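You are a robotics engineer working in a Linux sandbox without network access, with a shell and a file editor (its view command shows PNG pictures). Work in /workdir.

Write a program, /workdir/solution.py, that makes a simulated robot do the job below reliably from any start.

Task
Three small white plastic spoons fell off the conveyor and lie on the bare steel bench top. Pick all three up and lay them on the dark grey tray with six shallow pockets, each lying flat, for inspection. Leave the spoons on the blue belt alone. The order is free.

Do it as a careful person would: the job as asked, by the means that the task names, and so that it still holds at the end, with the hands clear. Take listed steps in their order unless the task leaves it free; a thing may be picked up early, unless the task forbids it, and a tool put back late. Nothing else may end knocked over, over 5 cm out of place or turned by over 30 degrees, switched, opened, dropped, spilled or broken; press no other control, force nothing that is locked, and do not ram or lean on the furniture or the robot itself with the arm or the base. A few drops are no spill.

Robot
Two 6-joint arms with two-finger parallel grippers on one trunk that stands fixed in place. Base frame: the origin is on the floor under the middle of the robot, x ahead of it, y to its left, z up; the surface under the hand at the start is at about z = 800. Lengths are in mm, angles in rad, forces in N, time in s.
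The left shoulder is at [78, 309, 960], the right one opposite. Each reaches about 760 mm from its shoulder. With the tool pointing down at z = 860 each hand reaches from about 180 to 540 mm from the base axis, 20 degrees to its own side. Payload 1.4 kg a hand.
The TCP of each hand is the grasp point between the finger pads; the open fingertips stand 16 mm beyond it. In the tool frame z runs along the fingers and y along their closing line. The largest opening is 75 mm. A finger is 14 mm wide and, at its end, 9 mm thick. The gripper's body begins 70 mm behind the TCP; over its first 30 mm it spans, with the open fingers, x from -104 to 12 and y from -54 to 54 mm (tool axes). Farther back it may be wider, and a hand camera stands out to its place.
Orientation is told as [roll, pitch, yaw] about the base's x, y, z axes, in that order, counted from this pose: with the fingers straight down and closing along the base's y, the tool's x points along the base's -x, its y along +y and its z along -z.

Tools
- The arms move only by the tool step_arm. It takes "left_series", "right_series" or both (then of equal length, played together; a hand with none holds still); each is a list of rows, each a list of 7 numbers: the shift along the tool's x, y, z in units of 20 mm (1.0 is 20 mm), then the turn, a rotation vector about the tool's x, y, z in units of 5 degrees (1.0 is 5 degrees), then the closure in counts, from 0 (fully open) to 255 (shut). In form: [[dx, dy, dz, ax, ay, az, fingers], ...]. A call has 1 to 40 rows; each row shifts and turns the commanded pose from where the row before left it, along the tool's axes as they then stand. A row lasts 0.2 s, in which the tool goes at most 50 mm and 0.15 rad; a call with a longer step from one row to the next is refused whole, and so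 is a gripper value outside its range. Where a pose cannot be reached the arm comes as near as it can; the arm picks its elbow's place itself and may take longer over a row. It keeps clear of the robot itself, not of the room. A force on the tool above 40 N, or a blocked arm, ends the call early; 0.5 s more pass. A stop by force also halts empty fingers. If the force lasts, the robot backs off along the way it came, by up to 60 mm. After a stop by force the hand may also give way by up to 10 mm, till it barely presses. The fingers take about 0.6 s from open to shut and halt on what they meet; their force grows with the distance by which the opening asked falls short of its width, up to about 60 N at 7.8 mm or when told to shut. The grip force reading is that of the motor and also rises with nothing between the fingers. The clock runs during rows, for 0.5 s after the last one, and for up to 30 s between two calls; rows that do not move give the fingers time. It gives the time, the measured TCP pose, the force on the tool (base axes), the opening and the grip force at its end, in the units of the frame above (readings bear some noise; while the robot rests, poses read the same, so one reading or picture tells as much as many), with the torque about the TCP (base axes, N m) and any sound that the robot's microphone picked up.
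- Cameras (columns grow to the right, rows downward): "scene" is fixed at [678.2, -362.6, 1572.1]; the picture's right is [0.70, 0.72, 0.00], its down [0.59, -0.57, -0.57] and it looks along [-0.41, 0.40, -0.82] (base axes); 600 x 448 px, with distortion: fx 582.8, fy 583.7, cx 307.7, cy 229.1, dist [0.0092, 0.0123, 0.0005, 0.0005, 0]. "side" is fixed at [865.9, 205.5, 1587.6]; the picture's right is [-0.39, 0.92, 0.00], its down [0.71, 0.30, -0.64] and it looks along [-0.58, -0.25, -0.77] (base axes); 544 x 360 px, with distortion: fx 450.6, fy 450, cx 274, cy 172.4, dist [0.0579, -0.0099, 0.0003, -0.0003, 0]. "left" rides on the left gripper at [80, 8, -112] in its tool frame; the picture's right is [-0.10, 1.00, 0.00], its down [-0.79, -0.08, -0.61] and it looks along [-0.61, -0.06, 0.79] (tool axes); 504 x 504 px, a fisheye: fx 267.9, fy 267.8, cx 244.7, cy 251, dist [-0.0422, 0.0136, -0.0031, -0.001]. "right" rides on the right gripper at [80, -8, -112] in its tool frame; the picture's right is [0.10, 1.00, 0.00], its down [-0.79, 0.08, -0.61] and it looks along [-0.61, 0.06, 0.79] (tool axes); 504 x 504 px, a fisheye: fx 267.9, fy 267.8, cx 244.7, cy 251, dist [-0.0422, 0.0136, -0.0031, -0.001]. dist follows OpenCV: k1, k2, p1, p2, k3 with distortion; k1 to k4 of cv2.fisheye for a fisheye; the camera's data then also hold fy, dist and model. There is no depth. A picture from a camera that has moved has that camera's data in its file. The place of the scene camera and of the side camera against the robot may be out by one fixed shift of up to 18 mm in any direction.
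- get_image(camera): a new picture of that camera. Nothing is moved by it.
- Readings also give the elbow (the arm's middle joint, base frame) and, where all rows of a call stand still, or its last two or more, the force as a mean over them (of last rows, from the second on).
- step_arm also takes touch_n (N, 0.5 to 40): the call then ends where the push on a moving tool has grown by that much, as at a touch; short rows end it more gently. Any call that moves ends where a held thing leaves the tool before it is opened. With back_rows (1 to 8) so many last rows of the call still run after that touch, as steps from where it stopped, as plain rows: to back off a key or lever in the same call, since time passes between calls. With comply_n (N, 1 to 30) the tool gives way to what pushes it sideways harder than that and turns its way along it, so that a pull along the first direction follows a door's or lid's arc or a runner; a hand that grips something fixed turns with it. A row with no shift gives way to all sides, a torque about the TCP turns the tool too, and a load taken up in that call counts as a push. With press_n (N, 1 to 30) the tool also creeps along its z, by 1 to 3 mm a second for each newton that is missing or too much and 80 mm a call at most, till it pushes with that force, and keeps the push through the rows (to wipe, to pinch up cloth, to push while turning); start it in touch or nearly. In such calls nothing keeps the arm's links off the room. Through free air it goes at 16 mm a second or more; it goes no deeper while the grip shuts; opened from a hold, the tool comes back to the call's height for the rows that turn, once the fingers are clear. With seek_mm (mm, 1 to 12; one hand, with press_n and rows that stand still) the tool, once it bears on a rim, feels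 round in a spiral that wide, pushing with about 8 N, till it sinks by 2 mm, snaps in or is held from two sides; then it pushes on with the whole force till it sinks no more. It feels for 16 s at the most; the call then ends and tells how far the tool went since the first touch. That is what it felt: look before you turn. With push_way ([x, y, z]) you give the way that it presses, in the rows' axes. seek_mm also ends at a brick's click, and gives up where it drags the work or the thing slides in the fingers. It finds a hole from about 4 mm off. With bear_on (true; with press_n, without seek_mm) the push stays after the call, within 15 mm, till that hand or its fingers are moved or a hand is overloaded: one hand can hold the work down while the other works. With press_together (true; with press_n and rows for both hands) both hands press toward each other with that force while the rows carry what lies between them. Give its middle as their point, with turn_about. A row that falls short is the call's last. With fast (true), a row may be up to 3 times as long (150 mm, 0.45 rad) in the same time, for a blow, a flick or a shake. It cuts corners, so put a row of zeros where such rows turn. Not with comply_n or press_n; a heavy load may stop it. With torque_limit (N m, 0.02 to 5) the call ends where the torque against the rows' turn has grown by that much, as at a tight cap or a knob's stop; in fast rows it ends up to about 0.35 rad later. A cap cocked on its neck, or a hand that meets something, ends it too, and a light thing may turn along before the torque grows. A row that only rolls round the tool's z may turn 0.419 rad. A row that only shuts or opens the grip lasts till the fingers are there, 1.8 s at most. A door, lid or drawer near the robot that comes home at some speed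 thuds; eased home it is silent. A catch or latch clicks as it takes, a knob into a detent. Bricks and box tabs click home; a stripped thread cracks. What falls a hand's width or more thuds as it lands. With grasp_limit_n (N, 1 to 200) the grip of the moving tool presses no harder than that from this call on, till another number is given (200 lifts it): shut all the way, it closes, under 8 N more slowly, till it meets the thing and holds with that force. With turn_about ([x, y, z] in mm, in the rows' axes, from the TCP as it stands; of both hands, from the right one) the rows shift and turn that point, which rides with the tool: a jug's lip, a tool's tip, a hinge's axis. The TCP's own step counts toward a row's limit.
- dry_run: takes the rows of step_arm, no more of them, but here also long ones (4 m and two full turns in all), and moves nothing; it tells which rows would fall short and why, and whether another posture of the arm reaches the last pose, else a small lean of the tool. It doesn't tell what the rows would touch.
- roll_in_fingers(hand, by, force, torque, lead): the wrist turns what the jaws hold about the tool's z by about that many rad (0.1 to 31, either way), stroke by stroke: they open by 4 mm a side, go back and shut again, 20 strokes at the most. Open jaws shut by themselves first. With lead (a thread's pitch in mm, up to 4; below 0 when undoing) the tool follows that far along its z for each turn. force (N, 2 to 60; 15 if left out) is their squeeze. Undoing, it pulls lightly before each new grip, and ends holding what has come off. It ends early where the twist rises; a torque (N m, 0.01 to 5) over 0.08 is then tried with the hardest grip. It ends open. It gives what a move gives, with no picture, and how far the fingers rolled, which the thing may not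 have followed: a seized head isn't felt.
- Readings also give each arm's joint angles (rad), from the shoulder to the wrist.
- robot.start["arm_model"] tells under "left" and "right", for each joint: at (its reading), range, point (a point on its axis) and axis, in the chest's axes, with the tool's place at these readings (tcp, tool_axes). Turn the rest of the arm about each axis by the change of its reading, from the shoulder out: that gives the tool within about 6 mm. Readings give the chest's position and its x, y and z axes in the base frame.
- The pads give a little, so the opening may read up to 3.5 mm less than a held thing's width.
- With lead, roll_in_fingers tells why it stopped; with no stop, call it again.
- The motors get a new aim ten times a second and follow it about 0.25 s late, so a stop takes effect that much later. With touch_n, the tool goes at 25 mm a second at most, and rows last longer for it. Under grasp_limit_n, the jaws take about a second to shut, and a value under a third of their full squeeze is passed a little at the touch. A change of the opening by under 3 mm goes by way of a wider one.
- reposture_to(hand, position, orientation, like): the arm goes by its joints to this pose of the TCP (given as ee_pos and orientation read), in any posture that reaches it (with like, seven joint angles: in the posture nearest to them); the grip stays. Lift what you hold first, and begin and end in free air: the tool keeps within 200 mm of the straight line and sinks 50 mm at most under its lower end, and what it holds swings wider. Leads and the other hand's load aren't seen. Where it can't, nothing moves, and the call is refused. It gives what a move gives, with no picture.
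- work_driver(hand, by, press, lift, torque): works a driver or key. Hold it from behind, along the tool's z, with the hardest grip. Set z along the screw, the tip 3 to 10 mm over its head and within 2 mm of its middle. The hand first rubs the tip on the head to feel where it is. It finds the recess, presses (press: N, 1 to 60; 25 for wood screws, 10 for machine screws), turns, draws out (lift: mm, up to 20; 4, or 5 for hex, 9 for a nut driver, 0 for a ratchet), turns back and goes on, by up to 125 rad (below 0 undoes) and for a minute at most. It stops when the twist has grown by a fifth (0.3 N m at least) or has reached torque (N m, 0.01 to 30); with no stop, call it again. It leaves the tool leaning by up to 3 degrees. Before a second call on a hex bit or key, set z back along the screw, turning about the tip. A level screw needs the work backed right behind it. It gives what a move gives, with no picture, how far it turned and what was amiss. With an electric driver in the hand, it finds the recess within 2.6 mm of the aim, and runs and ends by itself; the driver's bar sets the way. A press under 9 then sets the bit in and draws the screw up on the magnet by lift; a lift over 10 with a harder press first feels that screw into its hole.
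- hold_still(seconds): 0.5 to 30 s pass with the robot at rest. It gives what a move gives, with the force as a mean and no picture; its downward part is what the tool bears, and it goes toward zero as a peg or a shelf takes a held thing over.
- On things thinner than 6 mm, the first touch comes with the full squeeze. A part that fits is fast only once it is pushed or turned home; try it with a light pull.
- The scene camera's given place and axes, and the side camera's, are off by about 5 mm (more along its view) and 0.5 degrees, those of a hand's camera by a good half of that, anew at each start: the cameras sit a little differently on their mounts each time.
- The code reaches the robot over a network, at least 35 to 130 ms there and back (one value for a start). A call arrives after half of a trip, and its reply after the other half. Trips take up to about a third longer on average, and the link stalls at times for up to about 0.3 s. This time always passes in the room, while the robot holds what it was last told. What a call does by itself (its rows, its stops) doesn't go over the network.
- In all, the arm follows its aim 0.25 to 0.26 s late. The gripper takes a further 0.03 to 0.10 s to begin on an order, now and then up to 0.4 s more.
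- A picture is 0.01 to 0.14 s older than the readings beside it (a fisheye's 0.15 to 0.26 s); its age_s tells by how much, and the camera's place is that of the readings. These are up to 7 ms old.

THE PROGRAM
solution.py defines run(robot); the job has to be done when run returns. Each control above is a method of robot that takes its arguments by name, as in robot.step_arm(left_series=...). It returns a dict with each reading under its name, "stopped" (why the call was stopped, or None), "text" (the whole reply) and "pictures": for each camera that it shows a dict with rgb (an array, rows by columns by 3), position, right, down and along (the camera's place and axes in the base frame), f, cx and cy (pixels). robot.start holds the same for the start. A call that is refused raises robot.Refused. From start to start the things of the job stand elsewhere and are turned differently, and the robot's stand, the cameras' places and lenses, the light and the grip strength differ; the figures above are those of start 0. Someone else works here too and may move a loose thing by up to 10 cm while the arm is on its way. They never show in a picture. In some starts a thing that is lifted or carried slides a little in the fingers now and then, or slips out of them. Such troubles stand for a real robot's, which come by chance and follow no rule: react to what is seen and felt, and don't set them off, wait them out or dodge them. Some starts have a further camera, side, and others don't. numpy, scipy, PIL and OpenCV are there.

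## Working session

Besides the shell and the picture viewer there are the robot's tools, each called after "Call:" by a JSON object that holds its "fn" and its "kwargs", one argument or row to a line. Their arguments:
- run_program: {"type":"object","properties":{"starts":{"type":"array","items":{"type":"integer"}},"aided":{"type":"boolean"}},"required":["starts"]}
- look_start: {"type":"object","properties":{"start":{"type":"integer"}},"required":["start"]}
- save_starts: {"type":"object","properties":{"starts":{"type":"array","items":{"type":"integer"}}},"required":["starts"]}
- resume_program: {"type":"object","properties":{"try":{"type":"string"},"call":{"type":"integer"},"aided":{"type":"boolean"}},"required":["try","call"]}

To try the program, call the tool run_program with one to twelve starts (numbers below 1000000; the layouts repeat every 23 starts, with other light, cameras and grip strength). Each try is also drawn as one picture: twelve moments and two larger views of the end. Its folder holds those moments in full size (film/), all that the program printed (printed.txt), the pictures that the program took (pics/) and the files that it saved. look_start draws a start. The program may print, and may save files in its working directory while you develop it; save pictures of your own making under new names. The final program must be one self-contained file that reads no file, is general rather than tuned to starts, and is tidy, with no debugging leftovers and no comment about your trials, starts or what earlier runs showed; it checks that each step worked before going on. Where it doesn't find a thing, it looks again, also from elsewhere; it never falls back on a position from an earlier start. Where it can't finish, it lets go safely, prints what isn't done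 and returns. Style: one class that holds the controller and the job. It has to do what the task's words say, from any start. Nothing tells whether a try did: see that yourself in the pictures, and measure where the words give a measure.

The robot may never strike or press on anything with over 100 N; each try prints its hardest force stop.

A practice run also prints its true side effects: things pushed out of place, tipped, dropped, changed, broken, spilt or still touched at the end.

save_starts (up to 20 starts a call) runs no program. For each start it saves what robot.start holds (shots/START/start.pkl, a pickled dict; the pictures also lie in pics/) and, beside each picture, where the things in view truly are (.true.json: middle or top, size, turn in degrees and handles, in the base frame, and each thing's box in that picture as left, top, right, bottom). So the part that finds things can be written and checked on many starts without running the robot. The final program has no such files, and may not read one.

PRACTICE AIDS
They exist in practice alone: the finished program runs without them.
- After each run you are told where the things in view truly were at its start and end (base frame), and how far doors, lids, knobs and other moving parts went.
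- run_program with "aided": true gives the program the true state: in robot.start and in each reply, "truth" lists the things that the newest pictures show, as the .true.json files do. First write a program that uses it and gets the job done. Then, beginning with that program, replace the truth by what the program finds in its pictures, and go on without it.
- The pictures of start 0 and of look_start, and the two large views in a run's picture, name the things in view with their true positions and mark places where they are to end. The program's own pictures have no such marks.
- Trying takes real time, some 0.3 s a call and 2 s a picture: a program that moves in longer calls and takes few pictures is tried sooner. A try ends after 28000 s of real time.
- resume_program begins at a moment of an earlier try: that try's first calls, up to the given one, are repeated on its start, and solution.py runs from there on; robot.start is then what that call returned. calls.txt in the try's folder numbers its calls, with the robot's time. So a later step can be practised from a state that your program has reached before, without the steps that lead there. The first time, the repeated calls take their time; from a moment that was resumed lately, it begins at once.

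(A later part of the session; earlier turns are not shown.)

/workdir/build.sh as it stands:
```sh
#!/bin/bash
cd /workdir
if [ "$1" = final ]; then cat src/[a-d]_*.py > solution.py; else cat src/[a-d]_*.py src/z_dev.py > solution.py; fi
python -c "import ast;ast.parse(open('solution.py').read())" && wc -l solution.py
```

```bash
cd /workdir; sed -n 345,700p src/d_job.py; cat src/z_dev.py
```

```text
    # ------------------------------------------------------------ planning

    def pocket(self, index):
        """Pose of the middle of a pocket, at the height of the rim of a spoon that lies on the ribs."""
        return self.tray @ flat_pose(*POCKETS[index], RIM_HEIGHT, 0)

    def free_pockets(self, but=None):
        """The pockets that no spoon, other than the one named, lies in or over."""
        taken = {index for spoon in self.laid if spoon is not but for index in spoon.pockets}
        return [index for index in range(len(POCKETS)) if index not in taken]

    def strain(self, hand, place, lean):
        """How awkward it is for a hand to work at a place with this lean; infinite if it cannot."""
        tool = tool_over(place, lean)
        clear = hand_clearance(self.conveyor, tool) - 3 * min(self.bumps, 4)
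        if clear < LEAST_CLEARANCE:
            return math.inf
        for height in (0, LOOK_HEIGHT):
            joints, reached = self.joints_for(hand, tool_over(place, lean, height))
            if not reached:
                return math.inf
        risk = CLEARANCE - min(CLEARANCE, clear, hand_clearance(self.cups, tool))
        elbow = abs(joints[ELBOW] - np.clip(joints[ELBOW], *EASY_ELBOW))
        across_chest = max(joints[SWING] + joints[SHOULDER] - 1.95, 0)
        return 2 * elbow + 6 * across_chest + 0.15 * joints[WRIST_ROLL] ** 2 + 0.008 * risk ** 2

    def best_pocket(self, hand, lean):
        """The easiest free pocket for a hand, as (strain, pocket, turn of the hand against the tray)."""
        options = []
        for index, turned in itertools.product(self.free_pockets(), (0, math.pi)):
            hides_tray = POCKETS[index, 0] * math.cos(turned) < 0
            strain = self.strain(hand, self.pocket(index) @ flat_pose(0, 0, 0, turned), lean)
            options.append((strain + 0.15 * hides_tray, index, turned))
        return min(options, default=(math.inf, None, 0))

    def crowded(self, spoon, place):
        """Whether a spoon leans on the tray, or a finger that comes down at this place would land on something."""
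        feet = footprint(place, OPENING)
        on_spoon = any(np.linalg.norm((inverse(other.pose) @ foot)[:2, 3] / (BOWL[0] + 6, BOWL[1] + 2)) < 1
                       for other in self.loose if other is not spoon for foot in feet)
        leaning = any(self.off_tray(spoon.pose @ pose(position=point)) < -3 for point in SPOON_OUTLINE)
        return on_spoon or leaning or any(self.off_tray(foot) < 1.5 for foot in feet)

    def grips(self, spoon, pockets):
        """The ways to take a spoon, best first.  One that is taken out of reach of the pockets is relayed."""
        by_stub = spoon.flipped or spoon.tries % 3 == 2     # upside down, a bowl has no side to hold by
        if spoon.flipped and spoon.tries < 2 and off_middle(spoon.pose) > 25:
            return []      # a pinched stub may shoot away, so that is done where there is room all round
        grips, weight = [], STUB_LEAN_COST if by_stub else LEAN_COST
        relayed = RELAY_COST + min(weight * lean + strain for (_, lean), strain in pockets.items())
        for along, skew, span, extra in STUB_GRIPS if by_stub else BOWL_GRIPS:
            if grips and not spoon.tries and grips[0].cost < extra:
                break
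            for hand, turned in itertools.product(HANDS, (skew, skew + math.pi)):
                offset = flat_pose(along, 0, 0, turned)
                if self.crowded(spoon, spoon.pose @ offset):
                    continue
                cost, lean = min((weight * lean + min(pockets[hand, lean], relayed)
                                  + self.strain(hand, spoon.pose @ offset, lean), lean) for lean in LEANS)
                hides_bowl = by_stub and turned == 0
                if cost < math.inf:
                    grips.append(SimpleNamespace(
                        cost=cost + extra + 2 * hides_bowl, spoon=spoon, hand=hand, lean=lean, offset=offset,
                        span=span, by_stub=by_stub, relay=pockets[hand, lean] > relayed))
            grips.sort(key=lambda grip: grip.cost)
        return grips

    def plan(self, spoons):
        """A grip on that one of the spoons which leaves the least choice; None if there is none."""
        pockets = {(hand, lean): self.best_pocket(hand, lean)[0] for hand in HANDS for lean in LEANS}
        options = (self.grips(spoon, pockets) for spoon in spoons)
        choices = [grips[grips[0].spoon.tries // 2 % len(grips)] for grips in options if grips]
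        return max(choices, key=lambda grip: min(grip.cost, 2.5) - 3 * grip.spoon.tries, default=None)

    def room(self, place, spoon):
        """How much bare bench a spoon would have round it at a place."""
        others = [gap(place, other.pose) - BOWL[0] for other in self.loose if other is not spoon]
        return min(others + [self.off_tray(place), clearance(np.vstack([self.conveyor, self.cups]), place[:3, 3])])

    def free_spot(self, grip):
        """A clear place in the middle of the bench, or else where the held spoon came from."""
        for y, x in itertools.product(sorted(range(-200, 201, 40), key=abs), MIDDLE):
            place = flat_pose(x, y, BENCH_Z + RIM_HEIGHT, 0)
            if self.room(place, grip.spoon) > 50 and self.strain(grip.hand, place, grip.lean) < 2:
                return place
        return grip.spoon.pose @ grip.offset

    # ------------------------------------------------------------ picking and laying

    def find_again(self, hand, spoon, reach):
        """Measure a spoon that lies just under the fingers; False if it is not there."""
        found = match_spoon(self.look(hand), spoon.pose, spoon.flipped, reach, reach / 25)
        if found.score > SPOON_SCORE:
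            spoon.pose = found.pose
        return found.score > SPOON_SCORE

    def approach(self, grip):
        """Bring the open hand over a spoon; False if a spoon on the bench no longer lies as it did."""
        hand, spoon, planned, flipped = grip.hand, grip.spoon, grip.spoon.pose, grip.spoon.flipped
        if self.arms[hand].opening != OPENING:
            self.set_fingers(hand, OPENING)
        if not self.travel(hand, tool_for(grip, LOOK_HEIGHT)):
            return False
        if not self.on_tray(planned):
            spoon.score = 0.0      # only this picture counts
            self.note_spoons(self.look(hand), planned[:2, 3], 50)
        same = spoon.flipped == flipped and abs(wrap(heading(spoon.pose) - heading(planned))) < 0.4
        return spoon.score > CLOSE_SCORE and same and self.strain(hand, spoon.pose @ grip.offset, grip.lean) < math.inf

    def hover(self, grip, height):
        """Line the open fingers up just over a spoon, going by the pictures; False if that does not work."""
        for _ in range(4):
            if not (self.settle(grip.hand, tool_for(grip, height), 1.5) and self.find_again(grip.hand, grip.spoon, 9)):
                break
            if gap(tool_for(grip, height), self.tool(grip.hand)) < 3.5:
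                return True
        return False

    def straddle(self, grip):
        """Set the open fingers down on either side of a spoon."""
        hand, spoon = grip.hand, grip.spoon
        for _ in range(3):
            if not self.hover(grip, AIM_HEIGHT):
                break
            # The touch tells the bench's height better than the joints do.
            spoon.pose = raised(spoon.pose, self.touch_down(hand, tool_for(grip, 0)))
            if abs(spoon.pose[2, 3] - BENCH_Z - RIM_HEIGHT) > 9 or not self.find_again(hand, spoon, 7):
                break
            if gap(tool_for(grip, 0), self.tool(hand)) < 3.5:
                return True
        return False

    def pick(self, grip):
        """Take a spoon; gives its pose in the tool's axes, or None."""
        hand, spoon = grip.hand, grip.spoon
        spoon.tries += 1
        if not (self.approach(grip) and self.straddle(grip)):
            return None
        if grip.by_stub:
            self.pinch(hand)
        self.set_fingers(hand, 0)
        self.arms[hand].span = grip.span
        if not self.holding(hand):
            self.set_fingers(hand, OPENING)
            return None
        self.forget(spoon)
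        tool = self.tool(hand)
        centred = apply(tool, (inverse(tool) @ spoon.pose)[:3, 3] * (1, 0, 1))
        return inverse(tool) @ flat_pose(*centred, heading(tool) + math.pi * (grip.offset[0, 0] < 0))

    def put_down(self, hand, place, lean):
        """Set the held spoon down on the bench and let go."""
        if self.travel(hand, tool_over(place, lean, CARRY_HEIGHT), CARRY_HEIGHT) and self.holding(hand):
            if self.settle(hand, tool_over(place, lean, AIM_HEIGHT), 2.0):
                self.touch_down(hand, tool_over(place, lean))
        self.set_fingers(hand, self.arms[hand].span + 12)

    def lay(self, grip, held):
        """Carry the held spoon to a free pocket and let it go just over the ribs; False if that did not work."""
        hand, chosen_at, low = grip.hand, None, False

        def aim(height):
            place = self.pocket(index) @ flat_pose(0, 0, height, turned + math.pi * (held[0, 0] > 0))
            return place @ flat_pose(STUB / 2, 0, 0, 0)

        for slack in np.linspace(1, 2, 10):     # a stiff arm may never stand quite right
            if chosen_at is None or gap(chosen_at, self.tray) > 10:
                strain, index, turned = self.best_pocket(hand, grip.lean)
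                if strain == math.inf:
                    return False
                chosen_at, low = self.tray, False
                moved = self.travel(hand, aim(CARRY_HEIGHT - TRAY_HEIGHT) @ inverse(held), CARRY_HEIGHT)
            else:
                moved, low = self.settle(hand, aim(RELEASE_HEIGHT) @ inverse(held), 0.9), True
            view = self.look(hand)
            if not self.holding(hand):
                return False
            found = match_spoon(view, self.tool(hand) @ held, grip.spoon.flipped, 10, 0.3)
            if found.score > SURE_SCORE:
                held = inverse(self.tool(hand)) @ found.pose
            if not self.measure_tray(view):
                view, chosen_at = self.view_of(hand, self.tray[:2, 3], 260), None
                if not (view and self.measure_tray(view)):
                    return False
                continue
            miss = inverse(aim(RELEASE_HEIGHT)) @ self.tool(hand) @ held
            if low and (abs(np.r_[miss[:3, 3], heading(miss)]) < slack * RELEASE_TOLERANCE).all():
                self.set_fingers(hand, OPENING)
                return True
            if not moved:
                chosen_at = None
        return False

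    def transfer(self, grip):
        """Move one spoon on its way, and look at what has come of it."""
        hand, held = grip.hand, self.pick(grip)
        if held is None:
            self.look_round(hand, grip.spoon.pose[:2, 3])
            return
        if grip.relay or not self.lay(grip, held):
            if self.holding(hand):
                self.put_down(hand, self.free_spot(grip), grip.lean)
            point = self.tool(hand)[:2, 3]
            self.rise(hand, BENCH_Z + TIP + LOOK_HEIGHT)
            self.set_fingers(hand, OPENING)
            self.look_round(hand, point)
        self.checked = self.inspect_tray(hand)

    # ------------------------------------------------------------ putting right what has fallen badly

    def slide_grip(self, spoon, goal, steer):
        """The easiest way to set the fingertips on a spoon and slide it to a goal; None if there is none."""
        best, least = None, math.inf
        for (lean, turned, along), hand in itertools.product(STEER_STANCES if steer else SLIDE_STANCES, HANDS):
            offset = flat_pose(along, 0, 0, turned)
            from_rim = min(map(self.off_tray, footprint(spoon.pose @ offset, SLIDE_OPENING)))
            cost = base = 6 * lean + 0.05 * abs(along) + (0 if steer else 0.5 * max(5 - from_rim, 0))
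            for place in path_between(spoon.pose @ offset, goal @ offset, 50):
                if cost < least:
                    cost = max(cost, base + self.strain(hand, place, lean))
            if cost < least:
                best, least = SimpleNamespace(spoon=spoon, hand=hand, lean=lean, offset=offset), cost
        return best

    def slide(self, spoon, goal, steer=False):
        """Slide a spoon toward a goal under the fingertips, then check the tray; False if no hand can get at it."""
        grip, step = self.slide_grip(spoon, goal, steer), inverse(spoon.pose) @ goal
        if grip is None:
            return False
        hand, tray = grip.hand, self.tray
        if self.approach(grip) and self.hover(grip, AIM_HEIGHT + RIM_HEIGHT):
            self.set_fingers(hand, STEER_OPENING if steer else SLIDE_OPENING)
            self.touch_down(hand, tool_for(grip, RIM_HEIGHT))
            target = spoon.pose @ step @ inverse(spoon.pose) @ self.tool(hand)
            press = dict(press_n=SLIDE_FORCE, push_way=(-target[2, :3]).tolist())     # straight down
            for _ in range(3):
                target[2, 3] = self.tool(hand)[2, 3]
                change = self.joints_for(hand, target)[0] - self.joints(hand)
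                if not self.drive(hand, change, pace=4.0, **press) or gap(target, self.tool(hand)) < 2:
                    break
        self.checked = self.inspect_tray(hand)
        self.drag += np.linalg.norm(apply(self.tray - tray, TRAY_OUTLINE), axis=1).max()
        return True

    def slide_clear(self, spoon):
        """Slide a spoon that cannot be taken where it lies to an open place toward the middle of the bench."""
        def merit(goal):
            way = [self.room(place, spoon) for place in path_between(spoon.pose, goal, 10)]
            safe = off_middle(goal) < max(off_middle(spoon.pose) + 5, 25) and min(way) > min(way[0] - 2, 35)
            return safe, min(way[-1], 40) - 0.1 * gap(goal, spoon.pose) - 0.3 * off_middle(goal)

        spoon.tries += 1
        self.look_round(nearer_hand(spoon.pose), spoon.pose[:2, 3], 225)
        start, by_tray = spoon.pose, self.off_tray(spoon.pose) < BY_TRAY
        lengths = (NUDGE_LENGTH,) if by_tray else (20, 35, 50, 75, 100)
        goal = max((pose(position=(far * math.cos(angle), far * math.sin(angle), 0)) @ start
                    for far in lengths for angle in np.arange(24) * math.pi / 12), key=merit)
        risky = by_tray and self.drag + NUDGE_LENGTH > MOST_DRAG
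        if spoon.score > SURE_SCORE and not risky and self.slide(spoon, goal):
            self.look_round(nearer_hand(goal), (start + goal)[:2, 3] / 2, 225)
            if gap(start, spoon.pose) > 10:
                spoon.tries = 0

    def seat(self, spoon):
        """Nudge a spoon that lies askew on the tray toward a free pocket, unless that puts the tray at risk."""
        def effort(goal):
            return gap(goal, spoon.pose) + 40 * abs(wrap(heading(goal) - heading(spoon.pose)))

        self.nudges += 1
        spoon.pose = raised(spoon.pose, 4)
        edge = self.conveyor[0, 0] - EDGE_TO_PLATE
        goals = [self.pocket(index) @ flat_pose(0, 0, 0, turned) @ flat_pose(STUB / 2, 0, 0, 0)
                 for index in self.free_pockets(but=spoon) for turned in (0, math.pi)]
        for goal in sorted(goals, key=effort):
            way = (goal - spoon.pose)[:3, 3]
            step = way * NUDGE_LENGTH / max(np.linalg.norm(way), NUDGE_LENGTH)
            supported = min(spoon.pose[0, 3], self.tray[0, 3] - 10) + min(step[0], 0) > edge + 20
            risky = not supported or self.drag + np.linalg.norm(step) > MOST_DRAG
            if not risky and self.slide(spoon, pose(position=step - way) @ goal, steer=True):
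                return

    # ------------------------------------------------------------ the whole job

    def work(self):
        surveys = 0
        for _ in range(ROUNDS):
            askew = [spoon for spoon in self.laid if not spoon.seated and self.nudges < NUDGES]
            ranked = sorted(self.loose, key=lambda spoon: 0.03 * spoon.tries - spoon.score)
            likely = [spoon for spoon in ranked[:max(SPOONS - len(self.laid), 0)]
                      if spoon.score > SURE_SCORE - 0.02 * (surveys - 1) and spoon.tries < 3 + 2 * surveys]
            clue = max((spoon for spoon in self.loose if not spoon.tries), key=lambda spoon: spoon.score, default=None)
            if self.checked and askew:
                self.seat(askew[0])
            elif self.checked and len(self.laid) >= SPOONS:
                return
            elif self.checked and likely:
                grip = self.plan(likely)
                if grip:
                    self.transfer(grip)
                else:
                    self.slide_clear(likely[0])
            elif self.checked and clue:
                clue.tries += 1
                self.look_round(nearer_hand(clue.pose), clue.pose[:2, 3], 225)
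            elif surveys < len(SURVEY_TURNS):
                self.survey(SURVEY_TURNS[surveys])
                self.checked = self.inspect_tray(HANDS[-1])
                surveys += 1
            else:
                return

    def run(self):
        try:
            self.work()
        except self.robot.Refused as refusal:
            print(f"The robot refused a move: {refusal}")
        for hand in HANDS:
            if self.holding(hand):
                self.touch_down(hand, raised(self.tool(hand), BENCH_Z + TIP - self.tool(hand)[2, 3]))
                self.set_fingers(hand, self.arms[hand].span + 12)
            self.park(hand)
        seated = sum(spoon.seated for spoon in self.laid)
        if not self.checked:
            print("Not done: the tray could not be " + ("found." if self.tray is None else "checked."))
        elif seated >= SPOONS:
            print("Done: all three spoons lie flat in pockets of the tray.")
        else:
            print(f"Not done: {len(self.laid)} of {SPOONS} spoons lie on the tray, {seated} of them flat in a pocket.")


def run(robot):
    SpoonJob(robot).run()


# ======== development tail: logging only
import pickle, time, functools
np.set_printoptions(precision=2, suppress=True, linewidth=200)
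_LOG = []
_JOB = []
class _Proxy:
    def __init__(s, r): s._r = r; s.start = r.start; s.Refused = r.Refused; s.n = 0; _LOG.append(('start', r.start))
    def __getattr__(s, name):
        f = getattr(s._r, name)
        def g(**k):
            o = f(**k); s.n += 1
            _LOG.append((name, {a: b for a, b in o.items() if a != 'text'}))
            if o.get('stopped'): print('   STOP', s.n, o['stopped'][:150])
            if 'sound' in o.get('text', '') or 'thud' in o.get('text', ''): print('   SOUND', s.n, [l for l in o['text'].split('\n') if 'sound' in l or 'thud' in l])
            return o
        return g
def _p(m): return '(%.1f %.1f %.1f %.0f)' % (*m[:3, 3], math.degrees(heading(m)))
def _wrap(name, show):
    if not hasattr(SpoonJob, name): return
    f = getattr(SpoonJob, name)
    def g(self, *a, **k):
        n = self.robot.n; t = time.process_time()
        o = f(self, *a, **k)
        try: txt = show(self, o, *a, **k)
        except Exception as e: txt = 'ERR %r' % e
        if txt: print('[%d-%d t%.0f cpu%.1f] %s %s' % (n, self.robot.n, self.reading['clock'], time.process_time() - t, name, txt))
        return o
    setattr(SpoonJob, name, g)
def _loose(j): return ' '.join('%s%.2f/%d%s' % (_p(s.pose), s.score, s.tries, 'F' * s.flipped) for s in j.loose)
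def _laid(j): return ' '.join('%s%s%s%s' % (s.pockets, _p(inverse(j.tray) @ s.pose) if not s.seated else '', 'F' * s.flipped, '' if s.seated else 'ASKEW%.2f' % s.score) for s in j.laid)
def _err(j, h, tool): e = difference(tool, j.tool(h)); return '%s %s deg' % (e[:3].round(1), np.degrees(e[3:]).round(1))
_wrap('measure_tray', lambda j, o, v, *a, **k: '%s %s' % (v.hand, 'q%.2f n%d d%.0f %s tilt %s' % (v.tray.quality, v.tray.edges, np.linalg.norm(v.tray.frame[:3, 3]), _p(j.tray), np.degrees((v.pose @ v.tray.frame)[:2, 2]).round(1)) if o else 'none'))
_wrap('survey', lambda j, o, *a: '%s %s ' % (j.conveyor[0, :2], j.cups[:, :3].round().tolist()) + _loose(j) + ''.join('\n     %s %s %s mount %s' % (h, np.degrees(j.arms[h].errors[:6]).round(1), j.arms[h].errors[6:].round(1), j.arms[h].mount[:3, 3].round(1)) for h in HANDS))
_wrap('note_spoons', lambda j, o, *a, **k: _loose(j))
_wrap('inspect_tray', lambda j, o, *a: '%s laid %s | %s' % (o, _laid(j), _loose(j)))
_wrap('plan', lambda j, o, *a: o and '%s %s turned %.0f lean %.0f cost %.2f%s' % (o.hand, _p(o.spoon.pose), math.degrees(heading(o.offset)), math.degrees(o.lean), o.cost, ' RELAY' * bool(o.relay) + ' STUB' * bool(o.by_stub)) or 'none')
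_wrap('go', lambda j, o, h, t, *a, **k: '' if o else 'FAILED %s %s %s' % (h, _p(t), _err(j, h, t)))
_wrap('settle', lambda j, o, h, t, *a, **k: _err(j, h, t) + ' F %s' % j.reading[h + '_ft_force'])
_wrap('touch_down', lambda j, o, h, t, *a, **k: 'h %.1f ' % o + _err(j, h, t) + ' F %s' % j.reading[h + '_ft_force'])
_wrap('set_fingers', lambda j, o, h, w: '%s %s -> %s f %s at %s' % (h, w, j.reading[h + '_grip_width'], j.reading[h + '_grasp_force'], _p(j.tool(h))))
_wrap('pick', lambda j, o, *a: 'none' if o is None else str(o if isinstance(o, bool) else o[:3, 3].round(1)))
_wrap('slide_grip', lambda j, o, *a: o and '%s heading %.0f lean %.0f clear %.0f' % (o.hand, math.degrees(heading(o.spoon.pose @ o.offset)), math.degrees(o.lean), hand_clearance(j.conveyor, tool_for(o, 0))) or 'none')
_wrap('route', lambda j, o, *a: len(o) > 1 and 'ROUTE ' + ' '.join(map(_p, (j.tool(a[0]), *o))))
_wrap('slide', lambda j, o, s, g, **k: '%s %s -> %s' % (o, _p(s.pose), _p(g)))
_wrap('bumped', lambda j, o, h: o and 'BUMP %s %s' % (j.reading[h + '_ft_force'], j.reading[h + '_ft_torque']))
_wrap('drive', lambda j, o, h, *a, **k: 'press_n' in k and 'PRESS %s at %s F %s' % (o, _p(j.tool(h)), j.reading[h + '_ft_force']))
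_wrap('put_down', lambda j, o, h, p, *a: _p(p))
_wrap('seat', lambda j, o, *a: 'drag %.1f nudges %d' % (j.drag, j.nudges))
_wrap('lay', lambda j, o, *a: str(o))
_match = match_spoon
def match_spoon(view, guess, *a, **k):
    o = _match(view, guess, *a, **k)
    if len(a) > 2: print('     match %.2f %s moved %s' % (o.score, _p(o.pose), _p(inverse(guess) @ o.pose)))
    return o
_look = SpoonJob.look
def _look2(self, hand, *a, **k):
    v = _look(self, hand, *a, **k); _LOG.append(('view', dict(n=self.robot.n, hand=hand, pose=v.pose, tool=self.tool(hand), tray=self.tray, mount=self.arms[hand].mount))); return v
SpoonJob.look = _look2
_drive = SpoonJob.drive
def _drive2(self, hand, change, *a, **k):
    arm = self.arms[hand]; q = self.joints(hand); d = arm.direction.copy(); t0 = self.tool(hand)
    o = _drive(self, hand, change, *a, **k)
    _LOG.append(('drive', dict(n=self.robot.n, hand=hand, q=q, change=change, before=d, after=arm.direction.copy(), got=self.joints(hand) - q, done=o, k=k, a=a, t0=t0, t1=self.tool(hand), holding=self.holding(hand)))); return o
SpoonJob.drive = _drive2
_run = run
def run(robot):
    import io, contextlib, traceback
    out = io.StringIO()
    try:
        with contextlib.redirect_stdout(out): _run(_Proxy(robot))
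    finally:
        pickle.dump(_LOG, open('log.pkl', 'wb')); open('trace.txt', 'w').write(out.getvalue()); print(out.getvalue().strip().split('\n')[-1])
```

```bash
cd /workdir; ./build.sh; cat harness_flip3.py; cat t40.py; timeout 550 python t40.py 2>&1 | tail -40
```

```text
1394 solution.py


# ======== practice harness: turn the spoons over first, then do the job
_rng = np.random.default_rng(2)
_work0 = SpoonJob.work
def _work(j):
    j.survey(0.0); j.checked = j.inspect_tray('right')
    for k in range(9):
        up = [s for s in j.loose if not s.flipped and s.score > SURE_SCORE]
        if not up: break
        spoon = up[0]
        opts = [(j.strain(h, spoon.pose @ flat_pose(0, 0, 0, t), l) + 6 * l, h, t, l) for h in HANDS for t in (0, math.pi) for l in (-0.5, -0.3, 0, 0.25, 0.5) if l >= 0 or spoon.pose[0, 3] < 440]
        _, hand, turned, lean = min(opts)
        spots = [flat_pose(x, y * SIDE[hand], 805.5, 0.3 * SIDE[hand]) for x in (400, 370) for y in range(120, 400, 30)]
        at = max(spots, key=lambda p: min(j.room(p, spoon), 100) - 0.02 * abs(p[1, 3]))
        grip = SimpleNamespace(spoon=spoon, hand=hand, lean=lean, offset=flat_pose(0, 0, 0, turned))
        if j.approach(grip) and j.straddle(grip):
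            j.set_fingers(hand, 0); j.forget(spoon)
            j.travel(hand, tool_over(at, 0.3, 50), 35)
            j.go(hand, tool_over(at, 1.15, _rng.uniform(48, 60)))
            j.set_fingers(hand, OPENING)
            j.go(hand, tool_over(at, 0.3, 90))
        else:
            at = spoon.pose; spoon.score -= 0.1
        j.look_round(hand, at[:2, 3] + (20, 0))
        print('DROPPED lean', lean, _loose(j))
    _work0(j)
SpoonJob.work = _work
import sys
exec(open('dev.py').read()); exec(open('src/d_job.py').read())
def world(n):
    T=truth(n)
    c=[x for x in T if x['name']=='catch tray']
    if c: cx,cy=c[0]['centre'][:2]
    else:
        s=[x for x in T if x['name']=='scrap cup']; cx,cy=(s[0]['centre'][0]+79,s[0]['centre'][1]+314) if s else (704,-171)
    tr=[x for x in T if x['name']=='sample tray'][0]
    sp=[flat_pose(*x['centre'][:2],805.5,math.radians(x['yaw']))@flat_pose(5,0,0,0) for x in T if x['name']=='plastic spoon' and x['centre'][2]<810]
    return cx-55,cy,flat_pose(*tr['centre'][:2],811,math.radians(tr['yaw'])),sp
def clear(tool,wall,cy):
    h=np.vstack([FINGER_POINTS+(0,20,0),BODY_POINTS]); B=apply(tool,np.vstack([h,h*(1,-1,1)])); return np.maximum(np.maximum(wall-B[:,0],B[:,2]-935),abs(B[:,1]-cy)-200).min()
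def sim(n,off=(0,0),verbose=True):
    wall,cy,tray,sp=world(n); sh=pose(position=(*off,0))
    j=SpoonJob(SimpleNamespace(start=load(n))); j.tray=sh@tray; j.conveyor=CONVEYOR_BLOCKS+(wall+off[0]-2,cy+off[1],0,0)
    j.loose=[SimpleNamespace(pose=sh@p,score=.6,tries=0,flipped=False) for p in sp]
    out=[]
    for k in range(6):
        if not j.loose: break
        g=j.plan(j.loose)
        if not g: out.append('NONE'); break
        c=clear(inverse(sh)@tool_for(g,0),wall,cy)
        t='%s(%.0f,%.0f) L%.0f T%.0f c%.1f cl%.0f'%(g.hand[0],*g.spoon.pose[:2,3],math.degrees(g.lean),math.degrees(heading(g.offset)),g.cost,c)
        j.forget(g.spoon)
        if g.relay:
            p=j.free_spot(g); t+=' RELAY(%.0f,%.0f)'%tuple(p[:2,3]); j.loose.append(SimpleNamespace(pose=p@inverse(g.offset),score=.6,tries=0,flipped=False))
        else:
            s,i,tu=j.best_pocket(g.hand,g.lean); j.laid.append(SimpleNamespace(pockets=[i],seated=True))
            t+=' >%d cl%.0f'%(i,clear(inverse(sh)@tool_over(j.pocket(i)@flat_pose(0,0,0,tu),g.lean),wall,cy))
        out.append(t)
    print(n,'|',' | '.join(out),flush=True)
if __name__=='__main__':
    off=tuple(map(float,sys.argv[1:3])) or (0,0)
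    for n in range(23): sim(n,off)
0 | l(543,150) L20 T-0 c1.1 cl60 >3 cl193 | r(377,-264) L0 T180 c0.3 cl157 >4 cl159 | r(397,-157) L0 T-0 c0.3 cl138 >0 cl204
1 | r(398,-184) L20 T180 c1.4 cl113 >5 cl106 | r(289,-182) L30 T180 c2.0 cl245 >2 cl57 | l(304,37) L0 T-0 c0.2 cl217 >3 cl76
2 | r(467,-162) L0 T180 c3.0 cl26 >5 cl76 | r(345,-210) L14 T-0 c1.3 cl108 >2 cl26 | l(431,173) L0 T-0 c0.2 cl33 >3 cl68
3 | r(332,-270) L0 T180 c0.2 cl137 >2 cl68 | r(274,56) L0 T180 c0.1 cl213 >1 cl72 | r(267,-317) L0 T-0 c0.0 cl177 >0 cl77
4 | l(239,74) L0 T180 c0.2 cl202 >0 cl132 | r(387,-174) L0 T180 c0.1 cl57 >2 cl134 | r(348,-317) L0 T180 c0.1 cl92 >1 cl133
5 | r(432,-94) L0 T-0 c0.5 cl53 >5 cl100 | l(465,235) L0 T180 c0.2 cl49 >3 cl95 | l(297,9) L0 T180 c0.2 cl190 >4 cl97
6 | r(493,-82) L7 T180 c1.0 cl47 >5 cl277 | r(417,-157) L0 T180 c0.2 cl67 >4 cl238 | l(377,164) L0 T180 c0.1 cl114 >2 cl279
7 | l(388,197) L7 T-0 c0.6 cl122 >2 cl106 | r(281,-76) L0 T180 c0.2 cl253 >3 cl43 | r(479,-241) L0 T180 c0.4 cl35 >0 cl114
8 | r(470,-62) L7 T-0 c3.6 cl24 >4 cl198 | l(411,86) L0 T180 c0.4 cl52 >2 cl271 | r(339,-263) L0 T180 c0.4 cl125 >1 cl212
9 | r(457,-261) L0 T-0 c0.2 cl95 >5 cl252 | l(395,233) L7 T180 c0.6 cl173 >4 cl216 | r(393,-319) L0 T-0 c0.3 cl158 >3 cl174
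10 | r(343,-233) L0 T-0 c0.5 cl196 >5 cl167 | r(358,-73) L0 T-0 c0.4 cl187 >4 cl161 | l(424,241) L0 T-0 c0.3 cl131 >0 cl84
11 | r(323,-262) L0 T-0 c0.4 cl193 >5 cl185 | r(326,-153) L0 T-0 c0.4 cl157 >2 cl154 | l(415,225) L0 T-0 c0.2 cl98 >4 cl123
12 | l(505,177) L0 T-0 c0.3 cl40 >5 cl83 | r(324,-101) L0 T-0 c0.3 cl172 >0 cl158 | r(373,-225) L0 T180 c0.3 cl110 >1 cl156
13 | l(316,286) L0 T180 c0.3 cl222 >0 cl92 | r(343,-205) L0 T-0 c0.2 cl157 >2 cl122 | r(282,-124) L0 T180 c0.4 cl208 >5 cl189
14 | r(527,-97) L30 T-0 c2.9 cl53 >3 cl187 | l(338,206) L0 T180 c0.3 cl202 >2 cl161 | r(392,-235) L0 T-0 c0.2 cl144 >4 cl121
15 | r(465,-194) L7 T-0 c0.8 cl27 >2 cl139 | r(332,-206) L0 T180 c0.3 cl150 >1 cl105 | l(337,111) L0 T-0 c0.2 cl145 >3 cl128
16 | l(532,225) L30 T-0 c2.4 cl138 >2 cl130 | r(335,-133) L0 T180 c0.6 cl203 >0 cl69 | r(429,-293) L7 T180 c0.7 cl133 >1 cl83
17 | r(270,-301) L0 T180 c0.2 cl212 >5 cl171 | l(348,140) L0 T180 c0.1 cl114 >2 cl219 | r(286,-177) L0 T180 c0.1 cl195 >4 cl133
18 | r(502,-139) L30 T-0 c1.8 cl29 >3 cl124 | l(401,225) L0 T180 c0.4 cl160 >2 cl129 | r(358,-241) L0 T180 c0.4 cl149 >0 cl143
19 | r(408,-48) L0 T-0 c0.6 cl133 >0 cl125 | r(345,-242) L20 T180 c1.2 cl168 >3 cl86 | l(425,179) L0 T-0 c0.3 cl114 >5 cl44
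20 | l(568,137) L25 T180 c1.7 cl46 >0 cl114 | r(491,-191) L20 T-0 c1.3 cl23 >2 cl106 | r(360,-281) L0 T180 c0.3 cl122 >5 cl145
21 | r(492,-250) L20 T-0 c1.1 cl32 >0 cl232 | l(359,168) L0 T180 c0.5 cl172 >1 cl195 | r(386,-270) L0 T-0 c0.1 cl98 >2 cl153
22 | l(461,127) L30 T180 c1.6 cl28 >0 cl128 | r(321,-257) L0 T180 c0.3 cl112 >5 cl213 | r(394,-226) L0 T180 c0.3 cl38 >4 cl189
```

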